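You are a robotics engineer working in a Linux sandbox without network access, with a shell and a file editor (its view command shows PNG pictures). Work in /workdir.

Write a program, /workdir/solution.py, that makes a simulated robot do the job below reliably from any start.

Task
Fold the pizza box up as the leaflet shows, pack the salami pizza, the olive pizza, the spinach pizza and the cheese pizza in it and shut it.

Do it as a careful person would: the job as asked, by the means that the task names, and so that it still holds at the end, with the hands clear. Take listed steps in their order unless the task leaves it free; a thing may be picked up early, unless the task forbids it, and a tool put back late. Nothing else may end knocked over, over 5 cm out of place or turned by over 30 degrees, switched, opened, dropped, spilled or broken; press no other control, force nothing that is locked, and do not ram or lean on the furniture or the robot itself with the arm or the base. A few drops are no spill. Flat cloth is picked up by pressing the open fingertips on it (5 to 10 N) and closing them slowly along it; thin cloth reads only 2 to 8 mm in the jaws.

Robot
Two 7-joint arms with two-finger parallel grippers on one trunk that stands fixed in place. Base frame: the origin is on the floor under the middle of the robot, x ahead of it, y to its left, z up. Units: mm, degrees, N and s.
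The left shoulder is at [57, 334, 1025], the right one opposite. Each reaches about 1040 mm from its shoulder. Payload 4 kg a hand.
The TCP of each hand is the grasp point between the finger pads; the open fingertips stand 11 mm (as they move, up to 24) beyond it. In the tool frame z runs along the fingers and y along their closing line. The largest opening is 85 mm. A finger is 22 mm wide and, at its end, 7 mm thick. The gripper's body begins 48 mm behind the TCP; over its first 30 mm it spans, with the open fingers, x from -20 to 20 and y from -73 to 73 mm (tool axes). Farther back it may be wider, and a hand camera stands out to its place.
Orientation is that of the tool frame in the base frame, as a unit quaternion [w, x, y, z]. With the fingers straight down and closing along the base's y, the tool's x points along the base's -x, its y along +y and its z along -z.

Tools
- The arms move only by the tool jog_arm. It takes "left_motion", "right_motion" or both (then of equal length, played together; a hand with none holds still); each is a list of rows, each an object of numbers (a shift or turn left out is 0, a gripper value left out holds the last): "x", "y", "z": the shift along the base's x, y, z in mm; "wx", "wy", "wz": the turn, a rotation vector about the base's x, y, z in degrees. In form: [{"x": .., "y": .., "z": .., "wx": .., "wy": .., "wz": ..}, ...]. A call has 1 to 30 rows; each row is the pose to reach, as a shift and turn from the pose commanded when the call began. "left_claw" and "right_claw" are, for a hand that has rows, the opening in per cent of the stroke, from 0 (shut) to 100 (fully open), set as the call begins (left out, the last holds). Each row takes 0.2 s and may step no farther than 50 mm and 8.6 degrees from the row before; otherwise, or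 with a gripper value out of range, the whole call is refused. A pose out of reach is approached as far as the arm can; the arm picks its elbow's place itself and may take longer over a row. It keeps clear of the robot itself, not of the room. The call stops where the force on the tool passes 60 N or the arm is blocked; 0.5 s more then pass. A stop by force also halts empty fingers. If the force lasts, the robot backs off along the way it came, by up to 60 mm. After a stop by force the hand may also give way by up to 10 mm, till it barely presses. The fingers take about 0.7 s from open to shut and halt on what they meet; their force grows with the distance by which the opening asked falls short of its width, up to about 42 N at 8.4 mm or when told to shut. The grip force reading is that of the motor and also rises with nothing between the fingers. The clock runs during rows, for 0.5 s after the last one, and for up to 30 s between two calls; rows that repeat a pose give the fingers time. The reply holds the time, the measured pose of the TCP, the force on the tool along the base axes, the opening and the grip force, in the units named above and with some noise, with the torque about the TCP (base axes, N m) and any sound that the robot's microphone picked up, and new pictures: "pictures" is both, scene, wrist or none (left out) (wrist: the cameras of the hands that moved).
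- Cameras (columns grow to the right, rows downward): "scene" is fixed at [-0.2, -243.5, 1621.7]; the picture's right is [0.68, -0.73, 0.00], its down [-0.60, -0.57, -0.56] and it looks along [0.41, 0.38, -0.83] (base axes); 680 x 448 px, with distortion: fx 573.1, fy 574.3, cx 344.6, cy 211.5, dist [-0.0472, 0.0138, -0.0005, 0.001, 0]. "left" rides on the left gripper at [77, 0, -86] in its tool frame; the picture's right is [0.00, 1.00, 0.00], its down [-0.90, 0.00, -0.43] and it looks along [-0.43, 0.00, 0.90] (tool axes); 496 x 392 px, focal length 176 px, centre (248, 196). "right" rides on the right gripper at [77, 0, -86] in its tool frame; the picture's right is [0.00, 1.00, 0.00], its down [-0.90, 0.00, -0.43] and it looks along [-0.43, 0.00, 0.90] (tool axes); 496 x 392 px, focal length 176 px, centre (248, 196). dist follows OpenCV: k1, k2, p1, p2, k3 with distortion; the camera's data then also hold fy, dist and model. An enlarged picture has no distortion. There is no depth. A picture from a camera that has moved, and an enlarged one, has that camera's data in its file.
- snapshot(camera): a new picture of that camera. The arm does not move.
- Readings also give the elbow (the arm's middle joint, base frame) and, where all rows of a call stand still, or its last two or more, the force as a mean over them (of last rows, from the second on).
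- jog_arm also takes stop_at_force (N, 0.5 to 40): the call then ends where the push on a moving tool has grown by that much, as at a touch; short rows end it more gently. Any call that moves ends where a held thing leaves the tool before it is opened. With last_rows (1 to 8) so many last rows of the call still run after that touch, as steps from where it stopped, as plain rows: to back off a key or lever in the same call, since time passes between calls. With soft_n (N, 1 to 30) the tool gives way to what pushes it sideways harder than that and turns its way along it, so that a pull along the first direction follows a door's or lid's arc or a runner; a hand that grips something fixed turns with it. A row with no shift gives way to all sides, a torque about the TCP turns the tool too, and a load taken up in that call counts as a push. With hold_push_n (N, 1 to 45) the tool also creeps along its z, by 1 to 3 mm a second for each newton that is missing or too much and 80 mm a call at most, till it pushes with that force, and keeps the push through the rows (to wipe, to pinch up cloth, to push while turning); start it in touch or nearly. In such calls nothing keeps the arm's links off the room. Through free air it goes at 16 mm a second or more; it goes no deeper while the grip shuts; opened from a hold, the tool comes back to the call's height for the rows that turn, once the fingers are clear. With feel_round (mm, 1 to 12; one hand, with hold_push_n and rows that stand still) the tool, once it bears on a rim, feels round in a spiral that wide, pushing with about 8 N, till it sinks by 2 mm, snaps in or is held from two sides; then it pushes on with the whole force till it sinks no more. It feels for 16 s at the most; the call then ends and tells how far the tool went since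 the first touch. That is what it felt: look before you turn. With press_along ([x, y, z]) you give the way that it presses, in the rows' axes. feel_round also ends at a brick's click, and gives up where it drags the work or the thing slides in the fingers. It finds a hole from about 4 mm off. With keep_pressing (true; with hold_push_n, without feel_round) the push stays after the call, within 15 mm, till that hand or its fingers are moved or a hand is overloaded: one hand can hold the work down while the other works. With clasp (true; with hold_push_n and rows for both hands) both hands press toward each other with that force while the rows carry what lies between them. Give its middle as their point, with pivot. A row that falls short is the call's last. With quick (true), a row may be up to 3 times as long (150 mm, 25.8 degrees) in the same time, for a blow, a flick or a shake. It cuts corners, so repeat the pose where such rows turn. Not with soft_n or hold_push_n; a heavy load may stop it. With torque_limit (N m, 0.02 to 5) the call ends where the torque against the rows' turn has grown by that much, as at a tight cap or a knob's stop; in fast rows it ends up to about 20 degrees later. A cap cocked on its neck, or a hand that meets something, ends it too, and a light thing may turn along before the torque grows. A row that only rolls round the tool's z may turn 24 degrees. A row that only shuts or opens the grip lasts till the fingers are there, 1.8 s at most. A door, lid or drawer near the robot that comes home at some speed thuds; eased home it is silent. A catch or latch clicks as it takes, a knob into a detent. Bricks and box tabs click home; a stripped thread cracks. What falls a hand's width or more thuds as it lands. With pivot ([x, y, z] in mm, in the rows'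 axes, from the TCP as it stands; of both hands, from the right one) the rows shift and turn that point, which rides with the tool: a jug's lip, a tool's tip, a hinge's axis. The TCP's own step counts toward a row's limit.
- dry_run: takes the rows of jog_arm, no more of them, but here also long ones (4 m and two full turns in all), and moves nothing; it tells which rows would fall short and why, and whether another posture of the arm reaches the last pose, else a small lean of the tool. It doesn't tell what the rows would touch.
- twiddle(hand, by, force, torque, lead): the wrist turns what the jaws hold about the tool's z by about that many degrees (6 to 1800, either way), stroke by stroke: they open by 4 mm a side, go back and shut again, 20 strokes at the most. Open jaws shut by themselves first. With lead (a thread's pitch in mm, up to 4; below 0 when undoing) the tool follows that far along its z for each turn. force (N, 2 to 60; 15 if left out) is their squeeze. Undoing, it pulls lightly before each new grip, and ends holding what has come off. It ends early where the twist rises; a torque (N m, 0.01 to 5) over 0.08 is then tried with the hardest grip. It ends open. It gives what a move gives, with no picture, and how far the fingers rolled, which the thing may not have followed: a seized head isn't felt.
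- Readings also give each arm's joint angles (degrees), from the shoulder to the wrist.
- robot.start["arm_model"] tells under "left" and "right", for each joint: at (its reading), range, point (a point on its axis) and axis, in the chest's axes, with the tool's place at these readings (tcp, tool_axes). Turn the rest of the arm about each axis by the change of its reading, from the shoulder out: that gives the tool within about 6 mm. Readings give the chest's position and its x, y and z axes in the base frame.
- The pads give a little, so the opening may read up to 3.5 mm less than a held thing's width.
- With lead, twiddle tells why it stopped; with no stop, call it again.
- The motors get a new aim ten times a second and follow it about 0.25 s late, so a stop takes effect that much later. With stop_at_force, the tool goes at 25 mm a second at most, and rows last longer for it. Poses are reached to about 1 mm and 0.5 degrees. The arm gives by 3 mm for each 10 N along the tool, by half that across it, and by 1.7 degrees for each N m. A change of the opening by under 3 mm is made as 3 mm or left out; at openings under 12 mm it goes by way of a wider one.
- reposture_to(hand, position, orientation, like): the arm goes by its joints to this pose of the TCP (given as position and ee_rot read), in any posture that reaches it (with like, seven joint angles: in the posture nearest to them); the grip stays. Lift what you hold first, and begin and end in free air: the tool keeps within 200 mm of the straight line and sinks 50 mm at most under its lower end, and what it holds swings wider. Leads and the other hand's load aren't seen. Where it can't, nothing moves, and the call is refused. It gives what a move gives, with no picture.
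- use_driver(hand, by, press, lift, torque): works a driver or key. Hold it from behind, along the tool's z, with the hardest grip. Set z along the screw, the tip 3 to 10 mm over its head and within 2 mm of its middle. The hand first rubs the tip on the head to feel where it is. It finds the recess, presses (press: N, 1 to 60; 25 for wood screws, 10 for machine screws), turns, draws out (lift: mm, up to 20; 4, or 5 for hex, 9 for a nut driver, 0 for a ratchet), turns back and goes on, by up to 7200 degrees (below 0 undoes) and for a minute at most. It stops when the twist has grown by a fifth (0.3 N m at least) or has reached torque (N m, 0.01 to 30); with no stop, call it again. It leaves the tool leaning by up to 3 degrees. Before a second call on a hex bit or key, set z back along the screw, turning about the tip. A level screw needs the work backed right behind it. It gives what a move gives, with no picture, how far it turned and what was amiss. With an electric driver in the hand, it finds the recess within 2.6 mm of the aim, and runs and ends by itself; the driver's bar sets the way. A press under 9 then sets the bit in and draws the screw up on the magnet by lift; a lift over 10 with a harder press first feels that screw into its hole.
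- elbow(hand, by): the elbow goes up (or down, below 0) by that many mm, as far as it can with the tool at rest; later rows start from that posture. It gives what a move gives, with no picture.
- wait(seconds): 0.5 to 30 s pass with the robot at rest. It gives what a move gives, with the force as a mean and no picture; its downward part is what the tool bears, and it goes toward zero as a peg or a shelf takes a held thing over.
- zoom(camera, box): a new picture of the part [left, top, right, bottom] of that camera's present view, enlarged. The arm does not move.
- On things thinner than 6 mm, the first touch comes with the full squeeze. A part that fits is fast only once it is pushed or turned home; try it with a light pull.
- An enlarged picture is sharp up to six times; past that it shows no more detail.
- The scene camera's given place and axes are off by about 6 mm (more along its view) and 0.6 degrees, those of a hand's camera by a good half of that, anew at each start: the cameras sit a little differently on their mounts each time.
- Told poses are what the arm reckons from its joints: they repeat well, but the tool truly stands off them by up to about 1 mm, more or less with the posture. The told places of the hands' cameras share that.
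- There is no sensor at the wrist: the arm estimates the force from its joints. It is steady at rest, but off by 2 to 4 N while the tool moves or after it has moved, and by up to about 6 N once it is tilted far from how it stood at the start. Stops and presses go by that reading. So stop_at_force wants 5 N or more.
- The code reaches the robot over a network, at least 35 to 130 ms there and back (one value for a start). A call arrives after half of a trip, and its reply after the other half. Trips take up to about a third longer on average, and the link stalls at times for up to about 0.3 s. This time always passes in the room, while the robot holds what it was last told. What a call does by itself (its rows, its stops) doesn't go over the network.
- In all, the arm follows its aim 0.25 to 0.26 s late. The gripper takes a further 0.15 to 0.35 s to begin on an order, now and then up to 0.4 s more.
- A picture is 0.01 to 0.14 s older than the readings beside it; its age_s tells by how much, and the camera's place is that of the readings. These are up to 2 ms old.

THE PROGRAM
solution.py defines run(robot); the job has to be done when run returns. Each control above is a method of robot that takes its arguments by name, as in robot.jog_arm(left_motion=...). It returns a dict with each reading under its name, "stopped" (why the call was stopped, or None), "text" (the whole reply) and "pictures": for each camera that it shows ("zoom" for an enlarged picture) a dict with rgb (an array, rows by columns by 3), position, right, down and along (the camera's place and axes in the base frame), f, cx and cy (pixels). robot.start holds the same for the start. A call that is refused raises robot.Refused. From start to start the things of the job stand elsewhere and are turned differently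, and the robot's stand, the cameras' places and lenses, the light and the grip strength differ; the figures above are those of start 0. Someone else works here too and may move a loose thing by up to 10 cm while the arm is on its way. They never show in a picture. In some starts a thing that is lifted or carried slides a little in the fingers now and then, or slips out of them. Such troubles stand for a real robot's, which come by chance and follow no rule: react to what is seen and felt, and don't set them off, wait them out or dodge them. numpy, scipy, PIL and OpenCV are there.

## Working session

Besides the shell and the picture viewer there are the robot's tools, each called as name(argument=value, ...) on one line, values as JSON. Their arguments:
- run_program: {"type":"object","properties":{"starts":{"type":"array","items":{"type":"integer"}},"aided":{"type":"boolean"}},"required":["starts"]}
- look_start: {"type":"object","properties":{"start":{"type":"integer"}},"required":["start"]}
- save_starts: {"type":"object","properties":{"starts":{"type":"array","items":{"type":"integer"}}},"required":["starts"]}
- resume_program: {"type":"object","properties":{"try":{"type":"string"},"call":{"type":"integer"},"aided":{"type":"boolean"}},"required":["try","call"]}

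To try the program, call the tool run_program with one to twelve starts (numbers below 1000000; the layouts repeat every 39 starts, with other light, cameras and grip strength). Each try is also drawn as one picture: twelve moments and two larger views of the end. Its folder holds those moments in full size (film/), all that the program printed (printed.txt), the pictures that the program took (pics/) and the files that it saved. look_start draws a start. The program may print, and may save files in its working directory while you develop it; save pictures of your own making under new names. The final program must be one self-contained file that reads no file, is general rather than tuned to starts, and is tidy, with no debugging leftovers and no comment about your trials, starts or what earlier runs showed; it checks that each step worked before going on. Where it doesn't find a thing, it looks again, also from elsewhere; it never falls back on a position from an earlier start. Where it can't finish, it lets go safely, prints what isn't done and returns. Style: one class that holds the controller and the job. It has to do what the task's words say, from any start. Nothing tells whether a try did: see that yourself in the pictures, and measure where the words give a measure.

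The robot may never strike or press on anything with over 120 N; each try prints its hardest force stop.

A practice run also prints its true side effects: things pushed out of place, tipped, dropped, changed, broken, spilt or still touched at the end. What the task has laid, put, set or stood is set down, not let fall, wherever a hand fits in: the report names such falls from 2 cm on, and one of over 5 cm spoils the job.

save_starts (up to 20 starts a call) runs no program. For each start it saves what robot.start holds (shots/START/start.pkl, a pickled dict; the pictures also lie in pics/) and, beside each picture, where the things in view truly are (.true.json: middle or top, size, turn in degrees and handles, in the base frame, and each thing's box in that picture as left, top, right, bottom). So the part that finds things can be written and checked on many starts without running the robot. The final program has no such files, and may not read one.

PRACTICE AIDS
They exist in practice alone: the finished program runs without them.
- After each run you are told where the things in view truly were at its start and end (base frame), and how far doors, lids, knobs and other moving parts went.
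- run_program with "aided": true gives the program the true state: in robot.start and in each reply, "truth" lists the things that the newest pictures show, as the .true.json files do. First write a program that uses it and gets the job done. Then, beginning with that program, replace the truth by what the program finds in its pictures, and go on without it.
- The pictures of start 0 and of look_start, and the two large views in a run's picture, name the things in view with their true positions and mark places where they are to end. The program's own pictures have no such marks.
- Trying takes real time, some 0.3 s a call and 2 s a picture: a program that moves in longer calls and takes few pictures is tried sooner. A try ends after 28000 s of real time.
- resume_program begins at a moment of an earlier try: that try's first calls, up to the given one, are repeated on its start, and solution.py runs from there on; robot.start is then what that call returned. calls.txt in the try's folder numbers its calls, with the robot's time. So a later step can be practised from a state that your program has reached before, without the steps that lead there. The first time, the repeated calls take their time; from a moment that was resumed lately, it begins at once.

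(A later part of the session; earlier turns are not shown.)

run_program(starts=[2012,2013,2014,2015,2016,2017,2018,2019,2020,2021,2022,2023])

```text
start 2012: the program ran to its end; ended at 786 s after 498 calls; force stops 0; side effects: none; picture: runs/059_start2012/film.png
truly, at the start (base frame, mm): pizza box middle [367.0, 168.0, 741.0], turned 11.0 degrees; salami pizza middle [348.0, -191.0, 760.0], turned -93.0 degrees; pizza box inside top [367.0, 170.0, 743.0], turned 11.0 degrees; olive pizza middle [348.0, -107.0, 760.0], turned -91.0 degrees; spinach pizza middle [462.0, -191.0, 760.0], turned -89.0 degrees; cheese pizza middle [462.0, -107.0, 760.0], turned -87.0 degrees; leaflet middle [656.0, 286.0, 873.0], turned -89.0 degrees; green shaker lid middle [620.0, -100.0, 820.0], turned -90.0 degrees; pizza box right side middle [480.0, 191.0, 741.0], turned to 0.0 degrees (shut 90.0, open 0.0); pizza box right back ear middle [456.0, 309.0, 741.0], turned to 0.0 degrees (shut 90.0, open 0.0); oregano shaker middle [620.0, -100.0, 776.0], turned -90.0 degrees; pizza box right front ear middle [505.0, 71.0, 741.0], turned to -0.0 degrees (shut 90.0, open 0.0); pizza box back wall middle [343.0, 286.0, 741.0], turned to -0.0 degrees (shut 90.0, open 0.0); serving board middle [405.0, -149.0, 745.0], turned -90.0 degrees; pizza box front wall middle [391.0, 49.0, 741.0], turned to -0.0 degrees (shut 90.0, open 0.0); pizza box right lid wing middle [423.0, 424.0, 741.0], turned to 0.0 degrees (shut 90.0, open 0.0)
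truly, at the end (base frame, mm): pizza box middle [360.0, 92.0, 741.0], turned -2.0 degrees; pizza box inside top [360.0, 94.0, 743.0], turned -2.0 degrees; spinach pizza middle [319.0, 58.0, 753.0], turned 178.0 degrees; cheese pizza middle [392.0, 56.0, 753.0], turned 178.0 degrees; pizza box wall top middle [357.0, -2.0, 790.0], turned to 88.4 degrees (shut 90.0, open 0.0); pizza box front wall middle [357.0, -5.0, 766.0], turned to 89.4 degrees (shut 90.0, open 0.0); pizza box inner wall middle [357.0, 2.0, 766.0], turned to 90.7 degrees (shut 90.0, open 0.0); pizza box lid flap middle [357.0, 7.0, 763.0], turned to 85.7 degrees (shut 90.0, open 0.0); pizza box left side middle [268.0, 94.0, 766.0], turned to 89.7 degrees (shut 90.0, open 0.0); pizza box left lid wing middle [275.0, 98.0, 767.0], turned to 96.0 degrees (shut 90.0, open 0.0); pizza box lid middle [360.0, 99.0, 786.0], turned to 94.1 degrees (shut 90.0, open 0.0); serving board middle [405.0, -149.0, 745.0], turned -90.0 degrees; pizza box right lid wing middle [445.0, 94.0, 767.0], turned to 95.2 degrees (shut 90.0, open 0.0); pizza box back wall middle [362.0, 189.0, 766.0], turned to 87.9 degrees (shut 90.0, open 0.0); pizza box left back ear middle [297.0, 185.0, 766.0], turned to 93.3 degrees (shut 90.0, open 0.0); pizza box right side middle [451.0, 89.0, 766.0], turned to 89.6 degrees (shut 90.0, open 0.0)
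truly, parts that move: pizza box right side turns from 90 (shut) to 0 (open) degrees: 0 at the start, 0 to 141.2 on the way, 89.6 at the end; pizza box right back ear turns from 90 (shut) to 0 (open) degrees: 0 at the start, -13.9 to 172 on the way, 91.8 at the end; pizza box right front ear turns from 90 (shut) to 0 (open) degrees: -0 at the start, -13.9 to 172 on the way, 89.6 at the end; pizza box back wall turns from 90 (shut) to 0 (open) degrees: -0 at the start, -1.3 to 90.7 on the way, 87.9 at the end; pizza box front wall turns from 90 (shut) to 0 (open) degrees: -0 at the start, -0.1 to 90.5 on the way, 89.4 at the end; pizza box right lid wing turns from 90 (shut) to 0 (open) degrees: 0 at the start, 0 to 163.3 on the way, 95.2 at the end; pizza box left back ear turns from 90 (shut) to 0 (open) degrees: 0 at the start, -23.2 to 172 on the way, 93.3 at the end; pizza box lid turns from 90 (shut) to 0 (open) degrees: 0 at the start, -1.1 to 94.2 on the way, 94.1 at the end
Done: the box is folded, packed and shut.

start 2013: the program ran to its end; ended at 783 s after 503 calls; force stops 0; side effects: none; picture: runs/059_start2013/film.png
truly, at the start (base frame, mm): pizza box middle [384.0, 272.0, 741.0], turned -5.0 degrees; salami pizza middle [395.0, -80.0, 760.0], turned -92.0 degrees; pizza box inside top [384.0, 273.0, 743.0], turned -5.0 degrees; olive pizza middle [394.0, 4.0, 760.0], turned -90.0 degrees; spinach pizza middle [509.0, -79.0, 760.0], turned -88.0 degrees; cheese pizza middle [508.0, 5.0, 760.0], turned -86.0 degrees; green shaker lid middle [670.0, 0.0, 820.0], turned -90.0 degrees; serving board middle [451.0, -38.0, 745.0], turned -89.0 degrees; oregano shaker middle [670.0, 0.0, 776.0], turned -90.0 degrees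; pizza box right front ear middle [488.0, 139.0, 741.0], turned to -0.0 degrees (shut 90.0, open 0.0); pizza box back wall middle [396.0, 392.0, 741.0], turned to -0.0 degrees (shut 90.0, open 0.0); pizza box right side middle [499.0, 261.0, 741.0], turned to 0.0 degrees (shut 90.0, open 0.0); leaflet middle [682.0, 321.0, 873.0], turned -89.0 degrees; pizza box right back ear middle [510.0, 381.0, 741.0], turned to 0.0 degrees (shut 90.0, open 0.0); pizza box inner wall middle [368.0, 97.0, 741.0], turned to 0.0 degrees (shut 90.0, open 0.0); pizza box wall top middle [370.0, 124.0, 741.0], turned to -0.0 degrees (shut 90.0, open 0.0)
truly, at the end (base frame, mm): pizza box middle [383.0, 170.0, 741.0], turned 0.0 degrees; pizza box inside top [383.0, 172.0, 743.0], turned 0.0 degrees; spinach pizza middle [345.0, 134.0, 753.0], turned -180.0 degrees; cheese pizza middle [417.0, 133.0, 753.0], turned 180.0 degrees; pizza box wall top middle [383.0, 76.0, 790.0], turned to 88.2 degrees (shut 90.0, open 0.0); pizza box front wall middle [383.0, 73.0, 766.0], turned to 89.4 degrees (shut 90.0, open 0.0); pizza box inner wall middle [383.0, 80.0, 766.0], turned to 91.0 degrees (shut 90.0, open 0.0); pizza box lid flap middle [383.0, 85.0, 763.0], turned to 85.4 degrees (shut 90.0, open 0.0); pizza box left side middle [292.0, 170.0, 766.0], turned to 89.6 degrees (shut 90.0, open 0.0); pizza box left lid wing middle [298.0, 174.0, 767.0], turned to 94.5 degrees (shut 90.0, open 0.0); pizza box lid middle [383.0, 177.0, 786.0], turned to 94.4 degrees (shut 90.0, open 0.0); serving board middle [451.0, -38.0, 745.0], turned -89.0 degrees; pizza box back wall middle [383.0, 267.0, 766.0], turned to 87.7 degrees (shut 90.0, open 0.0); pizza box right lid wing middle [468.0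, 174.0, 767.0], turned to 95.5 degrees (shut 90.0, open 0.0); pizza box left back ear middle [319.0, 263.0, 766.0], turned to 91.2 degrees (shut 90.0, open 0.0); pizza box right side middle [475.0, 170.0, 766.0], turned to 89.6 degrees (shut 90.0, open 0.0)
truly, parts that move: pizza box right front ear turns from 90 (shut) to 0 (open) degrees: -0 at the start, -12.1 to 172 on the way, 89.6 at the end; pizza box back wall turns from 90 (shut) to 0 (open) degrees: -0 at the start, -0.3 to 90.6 on the way, 87.7 at the end; pizza box right side turns from 90 (shut) to 0 (open) degrees: 0 at the start, 0 to 140.3 on the way, 89.6 at the end; pizza box right back ear turns from 90 (shut) to 0 (open) degrees: 0 at the start, -12.1 to 172 on the way, 91.2 at the end; pizza box inner wall turns from 90 (shut) to 0 (open) degrees: 0 at the start, 0 to 125 on the way, 91 at the end; pizza box wall top turns from 90 (shut) to 0 (open) degrees: -0 at the start, -0 to 89.9 on the way, 88.2 at the end; pizza box left side turns from 90 (shut) to 0 (open) degrees: 0 at the start, 0 to 143.8 on the way, 89.6 at the end; pizza box front wall turns from 90 (shut) to 0 (open) degrees: -0 at the start, -0 to 90.7 on the way, 89.4 at the end
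Done: the box is folded, packed and shut.

start 2014: the program ran to its end; ended at 848 s after 524 calls; force stops 0; side effects: none; picture: runs/059_start2014/film.png
truly, at the start (base frame, mm): pizza box middle [366.0, 293.0, 741.0], turned 6.0 degrees; salami pizza middle [380.0, -100.0, 760.0], turned -93.0 degrees; pizza box inside top [365.0, 295.0, 743.0], turned 6.0 degrees; olive pizza middle [380.0, -16.0, 760.0], turned -91.0 degrees; spinach pizza middle [494.0, -101.0, 760.0], turned -89.0 degrees; cheese pizza middle [494.0, -17.0, 760.0], turned -87.0 degrees; pizza box right side middle [481.0, 305.0, 741.0], turned to 0.0 degrees (shut 90.0, open 0.0); serving board middle [437.0, -59.0, 745.0], turned -90.0 degrees; pizza box right front ear middle [492.0, 183.0, 741.0], turned to -0.0 degrees (shut 90.0, open 0.0); pizza box right back ear middle [469.0, 424.0, 741.0], turned to 0.0 degrees (shut 90.0, open 0.0); pizza box front wall middle [377.0, 173.0, 741.0], turned to -0.0 degrees (shut 90.0, open 0.0); leaflet middle [709.0, 376.0, 873.0], turned -95.0 degrees; pizza box back wall middle [354.0, 414.0, 741.0], turned to -0.0 degrees (shut 90.0, open 0.0); pizza box wall top middle [380.0, 146.0, 741.0], turned to -0.0 degrees (shut 90.0, open 0.0); green shaker lid middle [670.0, 0.0, 820.0], turned -90.0 degrees; pizza box inner wall middle [383.0, 119.0, 741.0], turned to 0.0 degrees (shut 90.0, open 0.0)
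truly, at the end (base frame, mm): pizza box middle [385.0, 146.0, 741.0], turned 1.0 degrees; pizza box inside top [385.0, 148.0, 743.0], turned 1.0 degrees; spinach pizza middle [348.0, 109.0, 753.0], turned -179.0 degrees; cheese pizza middle [420.0, 110.0, 753.0], turned -179.0 degrees; pizza box wall top middle [387.0, 52.0, 790.0], turned to 88.6 degrees (shut 90.0, open 0.0); pizza box front wall middle [387.0, 49.0, 766.0], turned to 89.4 degrees (shut 90.0, open 0.0); pizza box inner wall middle [387.0, 56.0, 766.0], turned to 90.5 degrees (shut 90.0, open 0.0); pizza box lid flap middle [387.0, 61.0, 763.0], turned to 85.3 degrees (shut 90.0, open 0.0); pizza box left side middle [293.0, 144.0, 766.0], turned to 89.6 degrees (shut 90.0, open 0.0); pizza box left lid wing middle [299.0, 148.0, 767.0], turned to 94.2 degrees (shut 90.0, open 0.0); pizza box lid middle [385.0, 153.0, 786.0], turned to 94.5 degrees (shut 90.0, open 0.0); serving board middle [437.0, -59.0, 745.0], turned -90.0 degrees; pizza box right lid wing middle [470.0, 152.0, 767.0], turned to 95.3 degrees (shut 90.0, open 0.0); pizza box back wall middle [383.0, 243.0, 766.0], turned to 87.6 degrees (shut 90.0, open 0.0); pizza box left back ear middle [318.0, 237.0, 766.0], turned to 90.5 degrees (shut 90.0, open 0.0); pizza box right side middle [477.0, 148.0, 766.0], turned to 89.6 degrees (shut 90.0, open 0.0)
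truly, parts that move: pizza box right side turns from 90 (shut) to 0 (open) degrees: 0 at the start, 0 to 140.9 on the way, 89.6 at the end; pizza box right front ear turns from 90 (shut) to 0 (open) degrees: -0 at the start, -13.2 to 170.7 on the way, 89.6 at the end; pizza box right back ear turns from 90 (shut) to 0 (open) degrees: 0 at the start, -13.2 to 172 on the way, 91.6 at the end; pizza box front wall turns from 90 (shut) to 0 (open) degrees: -0 at the start, -0 to 90.5 on the way, 89.4 at the end; pizza box back wall turns from 90 (shut) to 0 (open) degrees: -0 at the start, -0.2 to 90.6 on the way, 87.6 at the end; pizza box wall top turns from 90 (shut) to 0 (open) degrees: -0 at the start, -0.1 to 90.2 on the way, 88.6 at the end; pizza box inner wall turns from 90 (shut) to 0 (open) degrees: 0 at the start, -0.1 to 121.9 on the way, 90.5 at the end; pizza box left side turns from 90 (shut) to 0 (open) degrees: 0 at the start, 0 to 144.6 on the way, 89.6 at the end
Done: the box is folded, packed and shut.

start 2015: the program ran to its end; ended at 535 s after 326 calls; force stops 1, the hardest at 60 N; side effects: none; picture: runs/059_start2015/film.png
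truly, at the start (base frame, mm): pizza box middle [373.0, 162.0, 741.0], turned 2.0 degrees; salami pizza middle [424.0, -106.0, 760.0], turned 92.0 degrees; pizza box inside top [373.0, 164.0, 743.0], turned 2.0 degrees; olive pizza middle [432.0, -190.0, 760.0], turned 94.0 degrees; spinach pizza middle [311.0, -116.0, 760.0], turned 96.0 degrees; cheese pizza middle [318.0, -200.0, 760.0], turned 98.0 degrees; pizza box right side middle [488.0, 167.0, 741.0], turned to 0.0 degrees (shut 90.0, open 0.0); green shaker lid middle [670.0, -100.0, 820.0], turned -90.0 degrees; pizza box back wall middle [368.0, 283.0, 741.0], turned to -0.0 degrees (shut 90.0, open 0.0); pizza box right back ear middle [484.0, 287.0, 741.0], turned to 0.0 degrees (shut 90.0, open 0.0); serving board middle [371.0, -153.0, 745.0], turned 95.0 degrees; pizza box front wall middle [378.0, 41.0, 741.0], turned to -0.0 degrees (shut 90.0, open 0.0); pizza box right front ear middle [493.0, 44.0, 741.0], turned to -0.0 degrees (shut 90.0, open 0.0); leaflet middle [696.0, 183.0, 873.0], turned -92.0 degrees; pizza box wall top middle [379.0, 14.0, 741.0], turned to -0.0 degrees (shut 90.0, open 0.0); pizza box left side middle [257.0, 158.0, 741.0], turned to 0.0 degrees (shut 90.0, open 0.0)
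truly, at the end (base frame, mm): pizza box middle [389.0, 205.0, 741.0], turned 0.0 degrees; salami pizza middle [424.0, -106.0, 760.0], turned 92.0 degrees; pizza box inside top [389.0, 206.0, 743.0], turned 0.0 degrees; olive pizza middle [432.0, -190.0, 760.0], turned 94.0 degrees; spinach pizza middle [311.0, -116.0, 760.0], turned 96.0 degrees; cheese pizza middle [318.0, -200.0, 760.0], turned 98.0 degrees; pizza box inner wall middle [390.0, 95.0, 798.0], turned to 70.4 degrees (shut 90.0, open 0.0); pizza box wall top middle [390.0, 76.0, 781.0], turned to 26.2 degrees (shut 90.0, open 0.0); pizza box left back ear middle [322.0, 296.0, 767.0], turned to 94.1 degrees (shut 90.0, open 0.0); pizza box right back ear middle [455.0, 298.0, 768.0], turned to 91.5 degrees (shut 90.0, open 0.0); pizza box left side middle [296.0, 204.0, 766.0], turned to 86.1 degrees (shut 90.0, open 0.0); pizza box right side middle [482.0, 206.0, 766.0], turned to 85.2 degrees (shut 90.0, open 0.0); pizza box front wall middle [390.0, 92.0, 760.0], turned to 49.5 degrees (shut 90.0, open 0.0); pizza box left front ear middle [326.0, 110.0, 767.0], turned to 88.5 degrees (shut 90.0, open 0.0); pizza box back wall middle [388.0, 326.0, 742.0], turned to 0.0 degrees (shut 90.0, open 0.0); pizza box right front ear middle [454.0, 111.0, 768.0], turned to 88.4 degrees (shut 90.0, open 0.0)
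truly, parts that move: pizza box right side turns from 90 (shut) to 0 (open) degrees: 0 at the start, 0 to 142.8 on the way, 85.2 at the end; pizza box back wall turns from 90 (shut) to 0 (open) degrees: -0 at the start, -0.7 to 0.9 on the way, 0 at the end; pizza box right back ear turns from 90 (shut) to 0 (open) degrees: 0 at the start, -19 to 172 on the way, 91.5 at the end; pizza box front wall turns from 90 (shut) to 0 (open) degrees: -0 at the start, -0 to 90.5 on the way, 49.5 at the end; pizza box right front ear turns from 90 (shut) to 0 (open) degrees: -0 at the start, -19 to 171.8 on the way, 88.4 at the end; pizza box wall top turns from 90 (shut) to 0 (open) degrees: -0 at the start, -0 to 52.2 on the way, 26.2 at the end; pizza box left side turns from 90 (shut) to 0 (open) degrees: 0 at the start, 0 to 144.4 on the way, 86.1 at the end; pizza box left back ear turns from 90 (shut) to 0 (open) degrees: 0 at the start, -23.2 to 172 on the way, 94.1 at the end
Could not fold and latch the front wall: a move was stopped: stopped in row 3 (left hand): the force on the tool passed its limit at 60 N (the readings are from after the stop); the commanded pose is now the measured one.
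Could not fold and latch the front wall: the front wall could not be lifted.
Could not fold and latch the front wall: the front wall could not be lifted.
Not done: fold and latch the front wall, slide the tray to the board, fold the far wing, fold the flap, fold the near wing, raise the lid, pack the salami pizza, pack the olive pizza, pack the spinach pizza, pack the cheese pizza, shut the lid.

start 2016: the program ran to its end; ended at 790 s after 513 calls; force stops 0; side effects: none; picture: runs/059_start2016/film.png
truly, at the start (base frame, mm): pizza box middle [327.0, 168.0, 741.0], turned -4.0 degrees; salami pizza middle [455.0, -93.0, 760.0], turned 78.0 degrees; pizza box inside top [327.0, 170.0, 743.0], turned -4.0 degrees; olive pizza middle [441.0, -176.0, 760.0], turned 80.0 degrees; spinach pizza middle [342.0, -74.0, 760.0], turned 82.0 degrees; cheese pizza middle [329.0, -157.0, 760.0], turned 84.0 degrees; green shaker lid middle [620.0, -100.0, 820.0], turned -90.0 degrees; serving board middle [392.0, -125.0, 745.0], turned 81.0 degrees; oregano shaker middle [620.0, -100.0, 776.0], turned -90.0 degrees; pizza box right side middle [442.0, 160.0, 741.0], turned to 0.0 degrees (shut 90.0, open 0.0); leaflet middle [658.0, 224.0, 873.0], turned -92.0 degrees; pizza box right front ear middle [433.0, 38.0, 741.0], turned to -0.0 degrees (shut 90.0, open 0.0); pizza box right back ear middle [451.0, 280.0, 741.0], turned to 0.0 degrees (shut 90.0, open 0.0); pizza box front wall middle [318.0, 48.0, 741.0], turned to -0.0 degrees (shut 90.0, open 0.0); pizza box back wall middle [335.0, 289.0, 741.0], turned to -0.0 degrees (shut 90.0, open 0.0); pizza box wall top middle [316.0, 20.0, 741.0], turned to -0.0 degrees (shut 90.0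, open 0.0)
truly, at the end (base frame, mm): pizza box middle [344.0, 96.0, 741.0], turned 2.0 degrees; salami pizza middle [309.0, 136.0, 753.0], turned 2.0 degrees; pizza box inside top [344.0, 98.0, 743.0], turned 2.0 degrees; olive pizza middle [378.0, 140.0, 753.0], turned 2.0 degrees; pizza box wall top middle [348.0, 3.0, 790.0], turned to 88.8 degrees (shut 90.0, open 0.0); pizza box front wall middle [348.0, -1.0, 766.0], turned to 89.4 degrees (shut 90.0, open 0.0); pizza box inner wall middle [347.0, 7.0, 766.0], turned to 90.4 degrees (shut 90.0, open 0.0); pizza box lid flap middle [347.0, 11.0, 763.0], turned to 85.5 degrees (shut 90.0, open 0.0); pizza box left side middle [253.0, 93.0, 766.0], turned to 89.7 degrees (shut 90.0, open 0.0); pizza box left lid wing middle [258.0, 97.0, 767.0], turned to 92.8 degrees (shut 90.0, open 0.0); serving board middle [392.0, -125.0, 745.0], turned 81.0 degrees; pizza box lid middle [344.0, 103.0, 786.0], turned to 94.2 degrees (shut 90.0, open 0.0); pizza box right lid wing middle [429.0, 103.0, 767.0], turned to 95.4 degrees (shut 90.0, open 0.0); pizza box back wall middle [341.0, 194.0, 766.0], turned to 87.8 degrees (shut 90.0, open 0.0); pizza box left back ear middle [276.0, 186.0, 766.0], turned to 92.6 degrees (shut 90.0, open 0.0); pizza box right side middle [436.0, 99.0, 766.0], turned to 89.6 degrees (shut 90.0, open 0.0)
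truly, parts that move: pizza box right side turns from 90 (shut) to 0 (open) degrees: 0 at the start, 0 to 141.7 on the way, 89.6 at the end; pizza box right front ear turns from 90 (shut) to 0 (open) degrees: -0 at the start, -14.9 to 172 on the way, 89.6 at the end; pizza box right back ear turns from 90 (shut) to 0 (open) degrees: 0 at the start, -14.9 to 172 on the way, 92 at the end; pizza box front wall turns from 90 (shut) to 0 (open) degrees: -0 at the start, -0.1 to 90.5 on the way, 89.4 at the end; pizza box back wall turns from 90 (shut) to 0 (open) degrees: -0 at the start, -1.4 to 90.6 on the way, 87.8 at the end; pizza box wall top turns from 90 (shut) to 0 (open) degrees: -0 at the start, -0.1 to 90.3 on the way, 88.8 at the end; pizza box lid turns from 90 (shut) to 0 (open) degrees: 0 at the start, -1.2 to 94.3 on the way, 94.2 at the end; pizza box left back ear turns from 90 (shut) to 0 (open) degrees: 0 at the start, -20.6 to 172 on the way, 92.6 at the end
Done: the box is folded, packed and shut.

start 2017: the program ran to its end; ended at 869 s after 536 calls; force stops 0; side effects: none; picture: runs/059_start2017/film.png
truly, at the start (base frame, mm): pizza box middle [409.0, 92.0, 741.0], turned 8.0 degrees; salami pizza middle [355.0, -298.0, 760.0], turned -94.0 degrees; pizza box inside top [409.0, 94.0, 743.0], turned 8.0 degrees; olive pizza middle [356.0, -214.0, 760.0], turned -92.0 degrees; spinach pizza middle [469.0, -300.0, 760.0], turned -90.0 degrees; cheese pizza middle [470.0, -216.0, 760.0], turned -88.0 degrees; pizza box right side middle [524.0, 108.0, 741.0], turned to 0.0 degrees (shut 90.0, open 0.0); leaflet middle [681.0, 224.0, 873.0], turned -87.0 degrees; pizza box right front ear middle [541.0,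 -13.0, 741.0], turned to -0.0 degrees (shut 90.0, open 0.0); pizza box front wall middle [426.0, -28.0, 741.0], turned to -0.0 degrees (shut 90.0, open 0.0); pizza box right back ear middle [507.0, 227.0, 741.0], turned to 0.0 degrees (shut 90.0, open 0.0); pizza box wall top middle [430.0, -55.0, 741.0], turned to -0.0 degrees (shut 90.0, open 0.0); serving board middle [412.0, -257.0, 745.0], turned -91.0 degrees; pizza box inner wall middle [434.0, -81.0, 741.0], turned to 0.0 degrees (shut 90.0, open 0.0); green shaker lid middle [670.0, -200.0, 820.0], turned -90.0 degrees; pizza box back wall middle [392.0, 212.0, 741.0], turned to -0.0 degrees (shut 90.0, open 0.0)
truly, at the end (base frame, mm): pizza box middle [380.0, 45.0, 741.0], turned 2.0 degrees; pizza box inside top [380.0, 47.0, 743.0], turned 2.0 degrees; cheese pizza middle [416.0, 12.0, 753.0], turned -178.0 degrees; pizza box wall top middle [384.0, -48.0, 790.0], turned to 89.5 degrees (shut 90.0, open 0.0); pizza box front wall middle [384.0, -52.0, 766.0], turned to 89.4 degrees (shut 90.0, open 0.0); pizza box inner wall middle [383.0, -45.0, 766.0], turned to 89.6 degrees (shut 90.0, open 0.0); pizza box lid flap middle [383.0, -40.0, 763.0], turned to 86.0 degrees (shut 90.0, open 0.0); pizza box left side middle [288.0, 41.0, 766.0], turned to 89.7 degrees (shut 90.0, open 0.0); pizza box left lid wing middle [294.0, 45.0, 767.0], turned to 94.3 degrees (shut 90.0, open 0.0); pizza box lid middle [379.0, 52.0, 786.0], turned to 93.9 degrees (shut 90.0, open 0.0); serving board middle [412.0, -257.0, 745.0], turned -91.0 degrees; pizza box right lid wing middle [465.0, 53.0, 767.0], turned to 95.6 degrees (shut 90.0, open 0.0); pizza box left back ear middle [311.0, 133.0, 766.0], turned to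 95.3 degrees (shut 90.0, open 0.0); pizza box right side middle [471.0, 49.0, 766.0], turned to 89.6 degrees (shut 90.0, open 0.0); pizza box back wall middle [376.0, 142.0, 766.0], turned to 88.2 degrees (shut 90.0, open 0.0); pizza box right back ear middle [440.0, 140.0, 766.0], turned to 92.2 degrees (shut 90.0, open 0.0)
truly, parts that move: pizza box right side turns from 90 (shut) to 0 (open) degrees: 0 at the start, 0 to 143.9 on the way, 89.6 at the end; pizza box right front ear turns from 90 (shut) to 0 (open) degrees: -0 at the start, -21.8 to 172 on the way, 89.6 at the end; pizza box front wall turns from 90 (shut) to 0 (open) degrees: -0 at the start, -0 to 90.6 on the way, 89.4 at the end; pizza box right back ear turns from 90 (shut) to 0 (open) degrees: 0 at the start, -21.7 to 172 on the way, 92.2 at the end; pizza box wall top turns from 90 (shut) to 0 (open) degrees: -0 at the start, -0 to 91 on the way, 89.5 at the end; pizza box inner wall turns from 90 (shut) to 0 (open) degrees: 0 at the start, 0 to 124 on the way, 89.6 at the end; pizza box back wall turns from 90 (shut) to 0 (open) degrees: -0 at the start, -2.5 to 90.7 on the way, 88.2 at the end; pizza box lid turns from 90 (shut) to 0 (open) degrees: 0 at the start, -1.1 to 93.9 on the way, 93.9 at the end
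Done: the box is folded, packed and shut.

start 2018: the program ran to its end; ended at 806 s after 510 calls; force stops 0; side effects: none; picture: runs/059_start2018/film.png
truly, at the start (base frame, mm): pizza box middle [461.0, 225.0, 741.0], turned -8.0 degrees; salami pizza middle [584.0, -37.0, 760.0], turned 95.0 degrees; pizza box inside top [461.0, 226.0, 743.0], turned -8.0 degrees; olive pizza middle [596.0, -121.0, 760.0], turned 97.0 degrees; spinach pizza middle [472.0, -53.0, 760.0], turned 99.0 degrees; cheese pizza middle [483.0, -136.0, 760.0], turned 101.0 degrees; serving board middle [534.0, -87.0, 745.0], turned 98.0 degrees; pizza box back wall middle [477.0, 345.0, 741.0], turned to -0.0 degrees (shut 90.0, open 0.0); pizza box right side middle [575.0, 210.0, 741.0], turned to 0.0 degrees (shut 90.0, open 0.0); pizza box left side middle [346.0, 240.0, 741.0], turned to 0.0 degrees (shut 90.0, open 0.0); pizza box right back ear middle [591.0, 329.0, 741.0], turned to 0.0 degrees (shut 90.0, open 0.0); pizza box left back ear middle [362.0, 359.0, 741.0], turned to 0.0 degrees (shut 90.0, open 0.0); green shaker lid middle [720.0, -50.0, 820.0], turned -90.0 degrees; pizza box front wall middle [445.0, 105.0, 741.0], turned to -0.0 degrees (shut 90.0, open 0.0); pizza box lid middle [492.0, 459.0, 741.0], turned to 0.0 degrees (shut 90.0, open 0.0); pizza box wall top middle [441.0, 78.0, 741.0], turned to -0.0 degrees (shut 90.0, open 0.0)
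truly, at the end (base frame, mm): pizza box middle [430.0, 122.0, 741.0], turned 2.0 degrees; salami pizza middle [395.0, 163.0, 753.0], turned 1.0 degrees; pizza box inside top [429.0, 124.0, 743.0], turned 2.0 degrees; olive pizza middle [467.0, 165.0, 753.0], turned 1.0 degrees; spinach pizza middle [394.0, 86.0, 753.0], turned 2.0 degrees; cheese pizza middle [463.0, 87.0, 753.0], turned 1.0 degrees; pizza box wall top middle [432.0, 29.0, 790.0], turned to 88.4 degrees (shut 90.0, open 0.0); pizza box front wall middle [432.0, 25.0, 766.0], turned to 89.4 degrees (shut 90.0, open 0.0); pizza box inner wall middle [432.0, 32.0, 766.0], turned to 90.7 degrees (shut 90.0, open 0.0); pizza box lid flap middle [432.0, 37.0, 763.0], turned to 85.2 degrees (shut 90.0, open 0.0); pizza box left side middle [338.0, 120.0, 766.0], turned to 89.6 degrees (shut 90.0, open 0.0); pizza box left lid wing middle [344.0, 124.0, 767.0], turned to 95.3 degrees (shut 90.0, open 0.0); pizza box lid middle [429.0, 129.0, 786.0], turned to 94.5 degrees (shut 90.0, open 0.0); serving board middle [534.0, -87.0, 745.0], turned 98.0 degrees; pizza box right lid wing middle [516.0, 129.0, 767.0], turned to 92.3 degrees (shut 90.0, open 0.0); pizza box back wall middle [427.0, 220.0, 766.0], turned to 87.6 degrees (shut 90.0, open 0.0)
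truly, parts that move: pizza box back wall turns from 90 (shut) to 0 (open) degrees: -0 at the start, -0.3 to 90.6 on the way, 87.6 at the end; pizza box right side turns from 90 (shut) to 0 (open) degrees: 0 at the start, 0 to 140.3 on the way, 89.1 at the end; pizza box left side turns from 90 (shut) to 0 (open) degrees: 0 at the start, 0 to 143.8 on the way, 89.6 at the end; pizza box right back ear turns from 90 (shut) to 0 (open) degrees: 0 at the start, -12.1 to 172 on the way, 91.9 at the end; pizza box left back ear turns from 90 (shut) to 0 (open) degrees: 0 at the start, -21.6 to 172 on the way, 91.9 at the end; pizza box front wall turns from 90 (shut) to 0 (open) degrees: -0 at the start, -0 to 90.5 on the way, 89.4 at the end; pizza box lid turns from 90 (shut) to 0 (open) degrees: 0 at the start, -1.1 to 94.5 on the way, 94.5 at the end; pizza box wall top turns from 90 (shut) to 0 (open) degrees: -0 at the start, -0.1 to 90 on the way, 88.4 at the end
Done: the box is folded, packed and shut.

start 2019: the program ran to its end; ended at 866 s after 528 calls; force stops 0; side effects: none; picture: runs/059_start2019/film.png
truly, at the start (base frame, mm): pizza box middle [510.0, 59.0, 741.0], turned 5.0 degrees; salami pizza middle [515.0, -274.0, 760.0], turned -91.0 degrees; pizza box inside top [510.0, 61.0, 743.0], turned 5.0 degrees; olive pizza middle [511.0, -191.0, 760.0], turned -89.0 degrees; spinach pizza middle [629.0, -270.0, 760.0], turned -87.0 degrees; cheese pizza middle [625.0, -186.0, 760.0], turned -85.0 degrees; pizza box left side middle [395.0, 49.0, 741.0], turned to 0.0 degrees (shut 90.0, open 0.0); pizza box back wall middle [500.0, 180.0, 741.0], turned to -0.0 degrees (shut 90.0, open 0.0); pizza box left back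 ear middle [385.0, 169.0, 741.0], turned to 0.0 degrees (shut 90.0, open 0.0); serving board middle [570.0, -230.0, 745.0], turned -88.0 degrees; pizza box front wall middle [521.0, -61.0, 741.0], turned to -0.0 degrees (shut 90.0, open 0.0); pizza box left front ear middle [406.0, -73.0, 741.0], turned to -0.0 degrees (shut 90.0, open 0.0); pizza box inner wall middle [526.0, -115.0, 741.0], turned to 0.0 degrees (shut 90.0, open 0.0); pizza box right side middle [626.0, 69.0, 741.0], turned to 0.0 degrees (shut 90.0, open 0.0); pizza box right back ear middle [615.0, 189.0, 741.0], turned to 0.0 degrees (shut 90.0, open 0.0); pizza box wall top middle [523.0, -88.0, 741.0], turned to -0.0 degrees (shut 90.0, open 0.0)
truly, at the end (base frame, mm): pizza box middle [476.0, 69.0, 741.0], turned 1.0 degrees; pizza box inside top [476.0, 70.0, 743.0], turned 1.0 degrees; spinach pizza middle [441.0, 34.0, 753.0], turned -179.0 degrees; cheese pizza middle [510.0, 34.0, 753.0], turned -179.0 degrees; pizza box wall top middle [478.0, -25.0, 790.0], turned to 89.2 degrees (shut 90.0, open 0.0); pizza box front wall middle [478.0, -28.0, 766.0], turned to 89.4 degrees (shut 90.0, open 0.0); pizza box inner wall middle [478.0, -21.0, 766.0], turned to 89.9 degrees (shut 90.0, open 0.0); pizza box lid flap middle [478.0, -17.0, 763.0], turned to 85.8 degrees (shut 90.0, open 0.0); pizza box left side middle [384.0, 66.0, 766.0], turned to 89.7 degrees (shut 90.0, open 0.0); pizza box left lid wing middle [391.0, 71.0, 767.0], turned to 95.7 degrees (shut 90.0, open 0.0); pizza box lid middle [476.0, 75.0, 786.0], turned to 94.1 degrees (shut 90.0, open 0.0); pizza box right lid wing middle [561.0, 75.0, 767.0], turned to 95.3 degrees (shut 90.0, open 0.0); pizza box left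 back ear middle [409.0, 158.0, 766.0], turned to 94.0 degrees (shut 90.0, open 0.0); pizza box back wall middle [474.0, 166.0, 766.0], turned to 88.0 degrees (shut 90.0, open 0.0); pizza box right side middle [567.0, 71.0, 766.0], turned to 89.7 degrees (shut 90.0, open 0.0); serving board middle [570.0, -230.0, 745.0], turned -88.0 degrees
truly, parts that move: pizza box left side turns from 90 (shut) to 0 (open) degrees: 0 at the start, 0 to 143.2 on the way, 89.7 at the end; pizza box back wall turns from 90 (shut) to 0 (open) degrees: -0 at the start, -1.4 to 90.7 on the way, 88 at the end; pizza box left back ear turns from 90 (shut) to 0 (open) degrees: 0 at the start, -20 to 172 on the way, 94 at the end; pizza box front wall turns from 90 (shut) to 0 (open) degrees: -0 at the start, -0 to 90.5 on the way, 89.4 at the end; pizza box left front ear turns from 90 (shut) to 0 (open) degrees: -0 at the start, -20 to 172 on the way, 89.6 at the end; pizza box inner wall turns from 90 (shut) to 0 (open) degrees: 0 at the start, 0 to 124.2 on the way, 89.9 at the end; pizza box right side turns from 90 (shut) to 0 (open) degrees: 0 at the start, 0 to 141 on the way, 89.7 at the end; pizza box right back ear turns from 90 (shut) to 0 (open) degrees: 0 at the start, -13.4 to 172 on the way, 93 at the end
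Done: the box is folded, packed and shut.

start 2020: the program ran to its end; ended at 854 s after 553 calls; force stops 0; side effects: none; picture: runs/059_start2020/film.png
truly, at the start (base frame, mm): pizza box middle [532.0, 136.0, 741.0], turned 18.0 degrees; salami pizza middle [486.0, -240.0, 760.0], turned -90.0 degrees; pizza box inside top [532.0, 138.0, 743.0], turned 18.0 degrees; olive pizza middle [482.0, -156.0, 760.0], turned -88.0 degrees; spinach pizza middle [600.0, -235.0, 760.0], turned -86.0 degrees; cheese pizza middle [596.0, -151.0, 760.0], turned -84.0 degrees; pizza box back wall middle [496.0, 251.0, 741.0], turned to -0.0 degrees (shut 90.0, open 0.0); serving board middle [541.0, -195.0, 745.0], turned -87.0 degrees; pizza box left back ear middle [386.0, 216.0, 741.0], turned to 0.0 degrees (shut 90.0, open 0.0); pizza box right back ear middle [606.0, 286.0, 741.0], turned to 0.0 degrees (shut 90.0, open 0.0); pizza box left side middle [422.0, 101.0, 741.0], turned to 0.0 degrees (shut 90.0, open 0.0); pizza box right side middle [643.0, 171.0, 741.0], turned to 0.0 degrees (shut 90.0, open 0.0); pizza box lid middle [461.0, 361.0, 741.0], turned to 0.0 degrees (shut 90.0, open 0.0); green shaker lid middle [770.0, -150.0, 820.0], turned -90.0 degrees; pizza box left lid wing middle [359.0, 332.0, 741.0], turned to 0.0 degrees (shut 90.0, open 0.0); pizza box front wall middle [569.0, 21.0, 741.0], turned to -0.0 degrees (shut 90.0, open 0.0)
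truly, at the end (base frame, mm): pizza box middle [478.0, 90.0, 741.0], turned 1.0 degrees; pizza box inside top [478.0, 92.0, 743.0], turned 1.0 degrees; cheese pizza middle [512.0, 55.0, 753.0], turned -179.0 degrees; pizza box wall top middle [480.0, -4.0, 790.0], turned to 89.3 degrees (shut 90.0, open 0.0); pizza box front wall middle [480.0, -7.0, 766.0], turned to 89.4 degrees (shut 90.0, open 0.0); pizza box inner wall middle [480.0, 0.0, 766.0], turned to 89.8 degrees (shut 90.0, open 0.0); pizza box lid flap middle [480.0, 4.0, 763.0], turned to 85.8 degrees (shut 90.0, open 0.0); pizza box left side middle [386.0, 88.0, 766.0], turned to 89.7 degrees (shut 90.0, open 0.0); pizza box left lid wing middle [392.0, 92.0, 767.0], turned to 93.1 degrees (shut 90.0, open 0.0); pizza box lid middle [478.0, 96.0, 786.0], turned to 94.0 degrees (shut 90.0, open 0.0); serving board middle [541.0, -195.0, 745.0], turned -87.0 degrees; pizza box right lid wing middle [563.0, 96.0, 767.0], turned to 95.4 degrees (shut 90.0, open 0.0); pizza box back wall middle [476.0, 187.0, 766.0], turned to 88.0 degrees (shut 90.0, open 0.0); pizza box left back ear middle [411.0, 180.0, 766.0], turned to 93.8 degrees (shut 90.0, open 0.0); pizza box right side middle [570.0, 92.0, 766.0], turned to 89.6 degrees (shut 90.0, open 0.0); pizza box right back ear middle [541.0, 184.0, 766.0], turned to 91.0 degrees (shut 90.0, open 0.0)
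truly, parts that move: pizza box back wall turns from 90 (shut) to 0 (open) degrees: -0 at the start, -1 to 90.7 on the way, 88 at the end; pizza box left back ear turns from 90 (shut) to 0 (open) degrees: 0 at the start, -19.2 to 172 on the way, 93.8 at the end; pizza box right back ear turns from 90 (shut) to 0 (open) degrees: 0 at the start, -14.8 to 172 on the way, 91 at the end; pizza box left side turns from 90 (shut) to 0 (open) degrees: 0 at the start, 0 to 142.9 on the way, 89.7 at the end; pizza box right side turns from 90 (shut) to 0 (open) degrees: 0 at the start, 0 to 141.6 on the way, 89.6 at the end; pizza box lid turns from 90 (shut) to 0 (open) degrees: 0 at the start, -1.1 to 94.1 on the way, 94 at the end; pizza box left lid wing turns from 90 (shut) to 0 (open) degrees: 0 at the start, 0 to 169.2 on the way, 93.1 at the end; pizza box front wall turns from 90 (shut) to 0 (open) degrees: -0 at the start, -0 to 90.5 on the way, 89.4 at the end
Done: the box is folded, packed and shut.

start 2021: the program ran to its end; ended at 786 s after 501 calls; force stops 0; side effects: none; picture: runs/059_start2021/film.png
truly, at the start (base frame, mm): pizza box middle [394.0, 238.0, 741.0], turned -3.0 degrees; salami pizza middle [419.0, -143.0, 760.0], turned -95.0 degrees; pizza box inside top [394.0, 240.0, 743.0], turned -3.0 degrees; olive pizza middle [421.0, -59.0, 760.0], turned -93.0 degrees; spinach pizza middle [533.0, -146.0, 760.0], turned -91.0 degrees; cheese pizza middle [535.0, -62.0, 760.0], turned -89.0 degrees; serving board middle [477.0, -102.0, 745.0], turned -92.0 degrees; pizza box right side middle [510.0, 232.0, 741.0], turned to 0.0 degrees (shut 90.0, open 0.0); pizza box right back ear middle [516.0, 352.0,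 741.0], turned to 0.0 degrees (shut 90.0, open 0.0); green shaker lid middle [720.0, -50.0, 820.0], turned -90.0 degrees; pizza box right front ear middle [503.0, 110.0, 741.0], turned to -0.0 degrees (shut 90.0, open 0.0); pizza box back wall middle [400.0, 359.0, 741.0], turned to -0.0 degrees (shut 90.0, open 0.0); oregano shaker middle [720.0, -50.0, 776.0], turned -90.0 degrees; leaflet middle [777.0, 358.0, 873.0], turned -88.0 degrees; pizza box front wall middle [388.0, 118.0, 741.0], turned to -0.0 degrees (shut 90.0, open 0.0); pizza box wall top middle [386.0, 90.0, 741.0], turned to -0.0 degrees (shut 90.0, open 0.0)
truly, at the end (base frame, mm): pizza box middle [426.0, 108.0, 741.0], turned 2.0 degrees; pizza box inside top [426.0, 110.0, 743.0], turned 2.0 degrees; spinach pizza middle [388.0, 72.0, 753.0], turned -179.0 degrees; cheese pizza middle [464.0, 73.0, 753.0], turned -178.0 degrees; pizza box wall top middle [428.0, 15.0, 790.0], turned to 88.9 degrees (shut 90.0, open 0.0); pizza box front wall middle [428.0, 12.0, 766.0], turned to 89.4 degrees (shut 90.0, open 0.0); pizza box inner wall middle [428.0, 19.0, 766.0], turned to 90.2 degrees (shut 90.0, open 0.0); pizza box lid flap middle [428.0, 23.0, 763.0], turned to 85.3 degrees (shut 90.0, open 0.0); pizza box left side middle [334.0, 106.0, 766.0], turned to 89.6 degrees (shut 90.0, open 0.0); pizza box left lid wing middle [340.0, 110.0, 767.0], turned to 95.1 degrees (shut 90.0, open 0.0); serving board middle [477.0, -102.0, 745.0], turned -92.0 degrees; pizza box lid middle [425.0, 115.0, 786.0], turned to 94.4 degrees (shut 90.0, open 0.0); pizza box back wall middle [423.0, 206.0, 766.0], turned to 87.6 degrees (shut 90.0, open 0.0); pizza box right lid wing middle [511.0, 115.0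, 767.0], turned to 95.4 degrees (shut 90.0, open 0.0); pizza box left back ear middle [358.0, 199.0, 766.0], turned to 90.6 degrees (shut 90.0, open 0.0); pizza box right side middle [517.0, 111.0, 766.0], turned to 89.6 degrees (shut 90.0, open 0.0)
truly, parts that move: pizza box right side turns from 90 (shut) to 0 (open) degrees: 0 at the start, 0 to 141.8 on the way, 89.6 at the end; pizza box right back ear turns from 90 (shut) to 0 (open) degrees: 0 at the start, -15.9 to 172 on the way, 92 at the end; pizza box right front ear turns from 90 (shut) to 0 (open) degrees: -0 at the start, -16 to 172 on the way, 89.6 at the end; pizza box back wall turns from 90 (shut) to 0 (open) degrees: -0 at the start, -0.5 to 90.6 on the way, 87.6 at the end; pizza box front wall turns from 90 (shut) to 0 (open) degrees: -0 at the start, -0 to 90.5 on the way, 89.4 at the end; pizza box wall top turns from 90 (shut) to 0 (open) degrees: -0 at the start, -0 to 90.5 on the way, 88.9 at the end; pizza box left side turns from 90 (shut) to 0 (open) degrees: 0 at the start, 0 to 145 on the way, 89.6 at the end; pizza box left back ear turns from 90 (shut) to 0 (open) degrees: 0 at the start, -24.9 to 172 on the way, 90.6 at the end
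Done: the box is folded, packed and shut.

start 2022: the program ran to its end; ended at 782 s after 504 calls; force stops 0; side effects: none; picture: runs/059_start2022/film.png
truly, at the start (base frame, mm): pizza box middle [453.0, 164.0, 741.0], turned -7.0 degrees; salami pizza middle [606.0, -155.0, 760.0], turned 82.0 degrees; pizza box inside top [453.0, 166.0, 743.0], turned -7.0 degrees; olive pizza middle [599.0, -238.0, 760.0], turned 84.0 degrees; spinach pizza middle [493.0, -145.0, 760.0], turned 86.0 degrees; cheese pizza middle [486.0, -229.0, 760.0], turned 88.0 degrees; serving board middle [546.0, -192.0, 745.0], turned 85.0 degrees; pizza box back wall middle [468.0, 284.0, 741.0], turned to -0.0 degrees (shut 90.0, open 0.0); pizza box right side middle [568.0, 150.0, 741.0], turned to 0.0 degrees (shut 90.0, open 0.0); pizza box right back ear middle [582.0, 269.0, 741.0], turned to 0.0 degrees (shut 90.0, open 0.0); leaflet middle [753.0, 264.0, 873.0], turned -88.0 degrees; green shaker lid middle [720.0, -150.0, 820.0], turned -90.0 degrees; pizza box left side middle [338.0, 178.0, 741.0], turned to 0.0 degrees (shut 90.0, open 0.0); pizza box left back ear middle [353.0, 297.0, 741.0], turned to 0.0 degrees (shut 90.0, open 0.0); pizza box front wall middle [438.0, 44.0, 741.0], turned to -0.0 degrees (shut 90.0, open 0.0); pizza box right front ear middle [553.0, 29.0, 741.0], turned to -0.0 degrees (shut 90.0, open 0.0)
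truly, at the end (base frame, mm): pizza box middle [428.0, 87.0, 741.0], turned 1.0 degrees; salami pizza middle [391.0, 129.0, 753.0], turned 2.0 degrees; pizza box inside top [428.0, 89.0, 743.0], turned 1.0 degrees; olive pizza middle [464.0, 131.0, 753.0], turned 1.0 degrees; spinach pizza middle [395.0, 53.0, 753.0], turned 1.0 degrees; pizza box wall top middle [431.0, -6.0, 790.0], turned to 88.5 degrees (shut 90.0, open 0.0); pizza box front wall middle [431.0, -10.0, 766.0], turned to 89.4 degrees (shut 90.0, open 0.0); pizza box inner wall middle [430.0, -3.0, 766.0], turned to 90.7 degrees (shut 90.0, open 0.0); pizza box lid flap middle [430.0, 2.0, 763.0], turned to 85.8 degrees (shut 90.0, open 0.0); pizza box left side middle [336.0, 85.0, 766.0], turned to 89.7 degrees (shut 90.0, open 0.0); pizza box left lid wing middle [343.0, 89.0, 767.0], turned to 94.8 degrees (shut 90.0, open 0.0); pizza box lid middle [428.0, 94.0, 786.0], turned to 94.0 degrees (shut 90.0, open 0.0); pizza box right lid wing middle [513.0, 93.0, 767.0], turned to 95.3 degrees (shut 90.0, open 0.0); pizza box left back ear middle [361.0, 177.0, 766.0], turned to 94.0 degrees (shut 90.0, open 0.0); pizza box back wall middle [426.0, 184.0, 766.0], turned to 88.0 degrees (shut 90.0, open 0.0); pizza box right side middle [520.0, 89.0, 766.0], turned to 89.7 degrees (shut 90.0, open 0.0)
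truly, parts that move: pizza box back wall turns from 90 (shut) to 0 (open) degrees: -0 at the start, -0.9 to 90.7 on the way, 88 at the end; pizza box right side turns from 90 (shut) to 0 (open) degrees: 0 at the start, 0 to 142.1 on the way, 89.7 at the end; pizza box right back ear turns from 90 (shut) to 0 (open) degrees: 0 at the start, -17 to 172 on the way, 93 at the end; pizza box left side turns from 90 (shut) to 0 (open) degrees: 0 at the start, 0 to 142.5 on the way, 89.7 at the end; pizza box left back ear turns from 90 (shut) to 0 (open) degrees: 0 at the start, -18.1 to 172 on the way, 94 at the end; pizza box front wall turns from 90 (shut) to 0 (open) degrees: -0 at the start, -0 to 90.7 on the way, 89.4 at the end; pizza box right front ear turns from 90 (shut) to 0 (open) degrees: -0 at the start, -17 to 172 on the way, 89.6 at the end; pizza box left lid wing turns from 90 (shut) to 0 (open) degrees: 0 at the start, 0 to 172 on the way, 94.8 at the end
Done: the box is folded, packed and shut.

start 2023: the program ran to its end; ended at 820 s after 519 calls; force stops 0; side effects: none; picture: runs/059_start2023/film.png
truly, at the start (base frame, mm): pizza box middle [360.0, 190.0, 741.0], turned -3.0 degrees; salami pizza middle [306.0, -189.0, 760.0], turned -84.0 degrees; pizza box inside top [360.0, 192.0, 743.0], turned -3.0 degrees; olive pizza middle [293.0, -106.0, 760.0], turned -82.0 degrees; spinach pizza middle [419.0, -171.0, 760.0], turned -80.0 degrees; cheese pizza middle [406.0, -88.0, 760.0], turned -78.0 degrees; leaflet middle [656.0, 255.0, 873.0], turned -91.0 degrees; green shaker lid middle [620.0, -100.0, 820.0], turned -90.0 degrees; pizza box right side middle [475.0, 184.0, 741.0], turned to 0.0 degrees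 (shut 90.0, open 0.0); pizza box right back ear middle [482.0, 304.0, 741.0], turned to 0.0 degrees (shut 90.0, open 0.0); oregano shaker middle [620.0, -100.0, 776.0], turned -90.0 degrees; pizza box right front ear middle [468.0, 61.0, 741.0], turned to -0.0 degrees (shut 90.0, open 0.0); serving board middle [356.0, -138.0, 745.0], turned -81.0 degrees; pizza box back wall middle [367.0, 311.0, 741.0], turned to -0.0 degrees (shut 90.0, open 0.0); pizza box front wall middle [352.0, 70.0, 741.0], turned to -0.0 degrees (shut 90.0, open 0.0); pizza box right lid wing middle [479.0, 423.0, 741.0], turned to 0.0 degrees (shut 90.0, open 0.0)
truly, at the end (base frame, mm): pizza box middle [346.0, 89.0, 741.0], turned 3.0 degrees; pizza box inside top [346.0, 91.0, 743.0], turned 3.0 degrees; olive pizza middle [378.0, 133.0, 753.0], turned -177.0 degrees; spinach pizza middle [309.0, 51.0, 753.0], turned -177.0 degrees; cheese pizza middle [381.0, 55.0, 753.0], turned -177.0 degrees; pizza box wall top middle [350.0, -4.0, 790.0], turned to 88.9 degrees (shut 90.0, open 0.0); pizza box front wall middle [350.0, -8.0, 766.0], turned to 89.4 degrees (shut 90.0, open 0.0); pizza box inner wall middle [350.0, -1.0, 766.0], turned to 90.2 degrees (shut 90.0, open 0.0); pizza box lid flap middle [350.0, 4.0, 763.0], turned to 85.5 degrees (shut 90.0, open 0.0); serving board middle [356.0, -138.0, 745.0], turned -81.0 degrees; pizza box left side middle [254.0, 85.0, 766.0], turned to 89.7 degrees (shut 90.0, open 0.0); pizza box left lid wing middle [260.0, 89.0, 767.0], turned to 95.4 degrees (shut 90.0, open 0.0); pizza box lid middle [345.0, 96.0, 786.0], turned to 94.2 degrees (shut 90.0, open 0.0); pizza box back wall middle [341.0, 186.0, 766.0], turned to 87.8 degrees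 (shut 90.0, open 0.0); pizza box right lid wing middle [431.0, 97.0, 767.0], turned to 95.1 degrees (shut 90.0, open 0.0); pizza box left back ear middle [277.0, 178.0, 766.0], turned to 92.4 degrees (shut 90.0, open 0.0)
truly, parts that move: pizza box right side turns from 90 (shut) to 0 (open) degrees: 0 at the start, 0 to 143.5 on the way, 89.2 at the end; pizza box right back ear turns from 90 (shut) to 0 (open) degrees: 0 at the start, -20.6 to 172 on the way, 91.9 at the end; pizza box right front ear turns from 90 (shut) to 0 (open) degrees: -0 at the start, -20.7 to 172 on the way, 89.6 at the end; pizza box back wall turns from 90 (shut) to 0 (open) degrees: -0 at the start, -1 to 90.7 on the way, 87.8 at the end; pizza box front wall turns from 90 (shut) to 0 (open) degrees: -0 at the start, -0 to 90.5 on the way, 89.4 at the end; pizza box right lid wing turns from 90 (shut) to 0 (open) degrees: 0 at the start, 0 to 172 on the way, 95.1 at the end; pizza box left back ear turns from 90 (shut) to 0 (open) degrees: 0 at the start, -22.5 to 172 on the way, 92.4 at the end; pizza box left side turns from 90 (shut) to 0 (open) degrees: 0 at the start, 0 to 144.2 on the way, 89.7 at the end
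Done: the box is folded, packed and shut.
```

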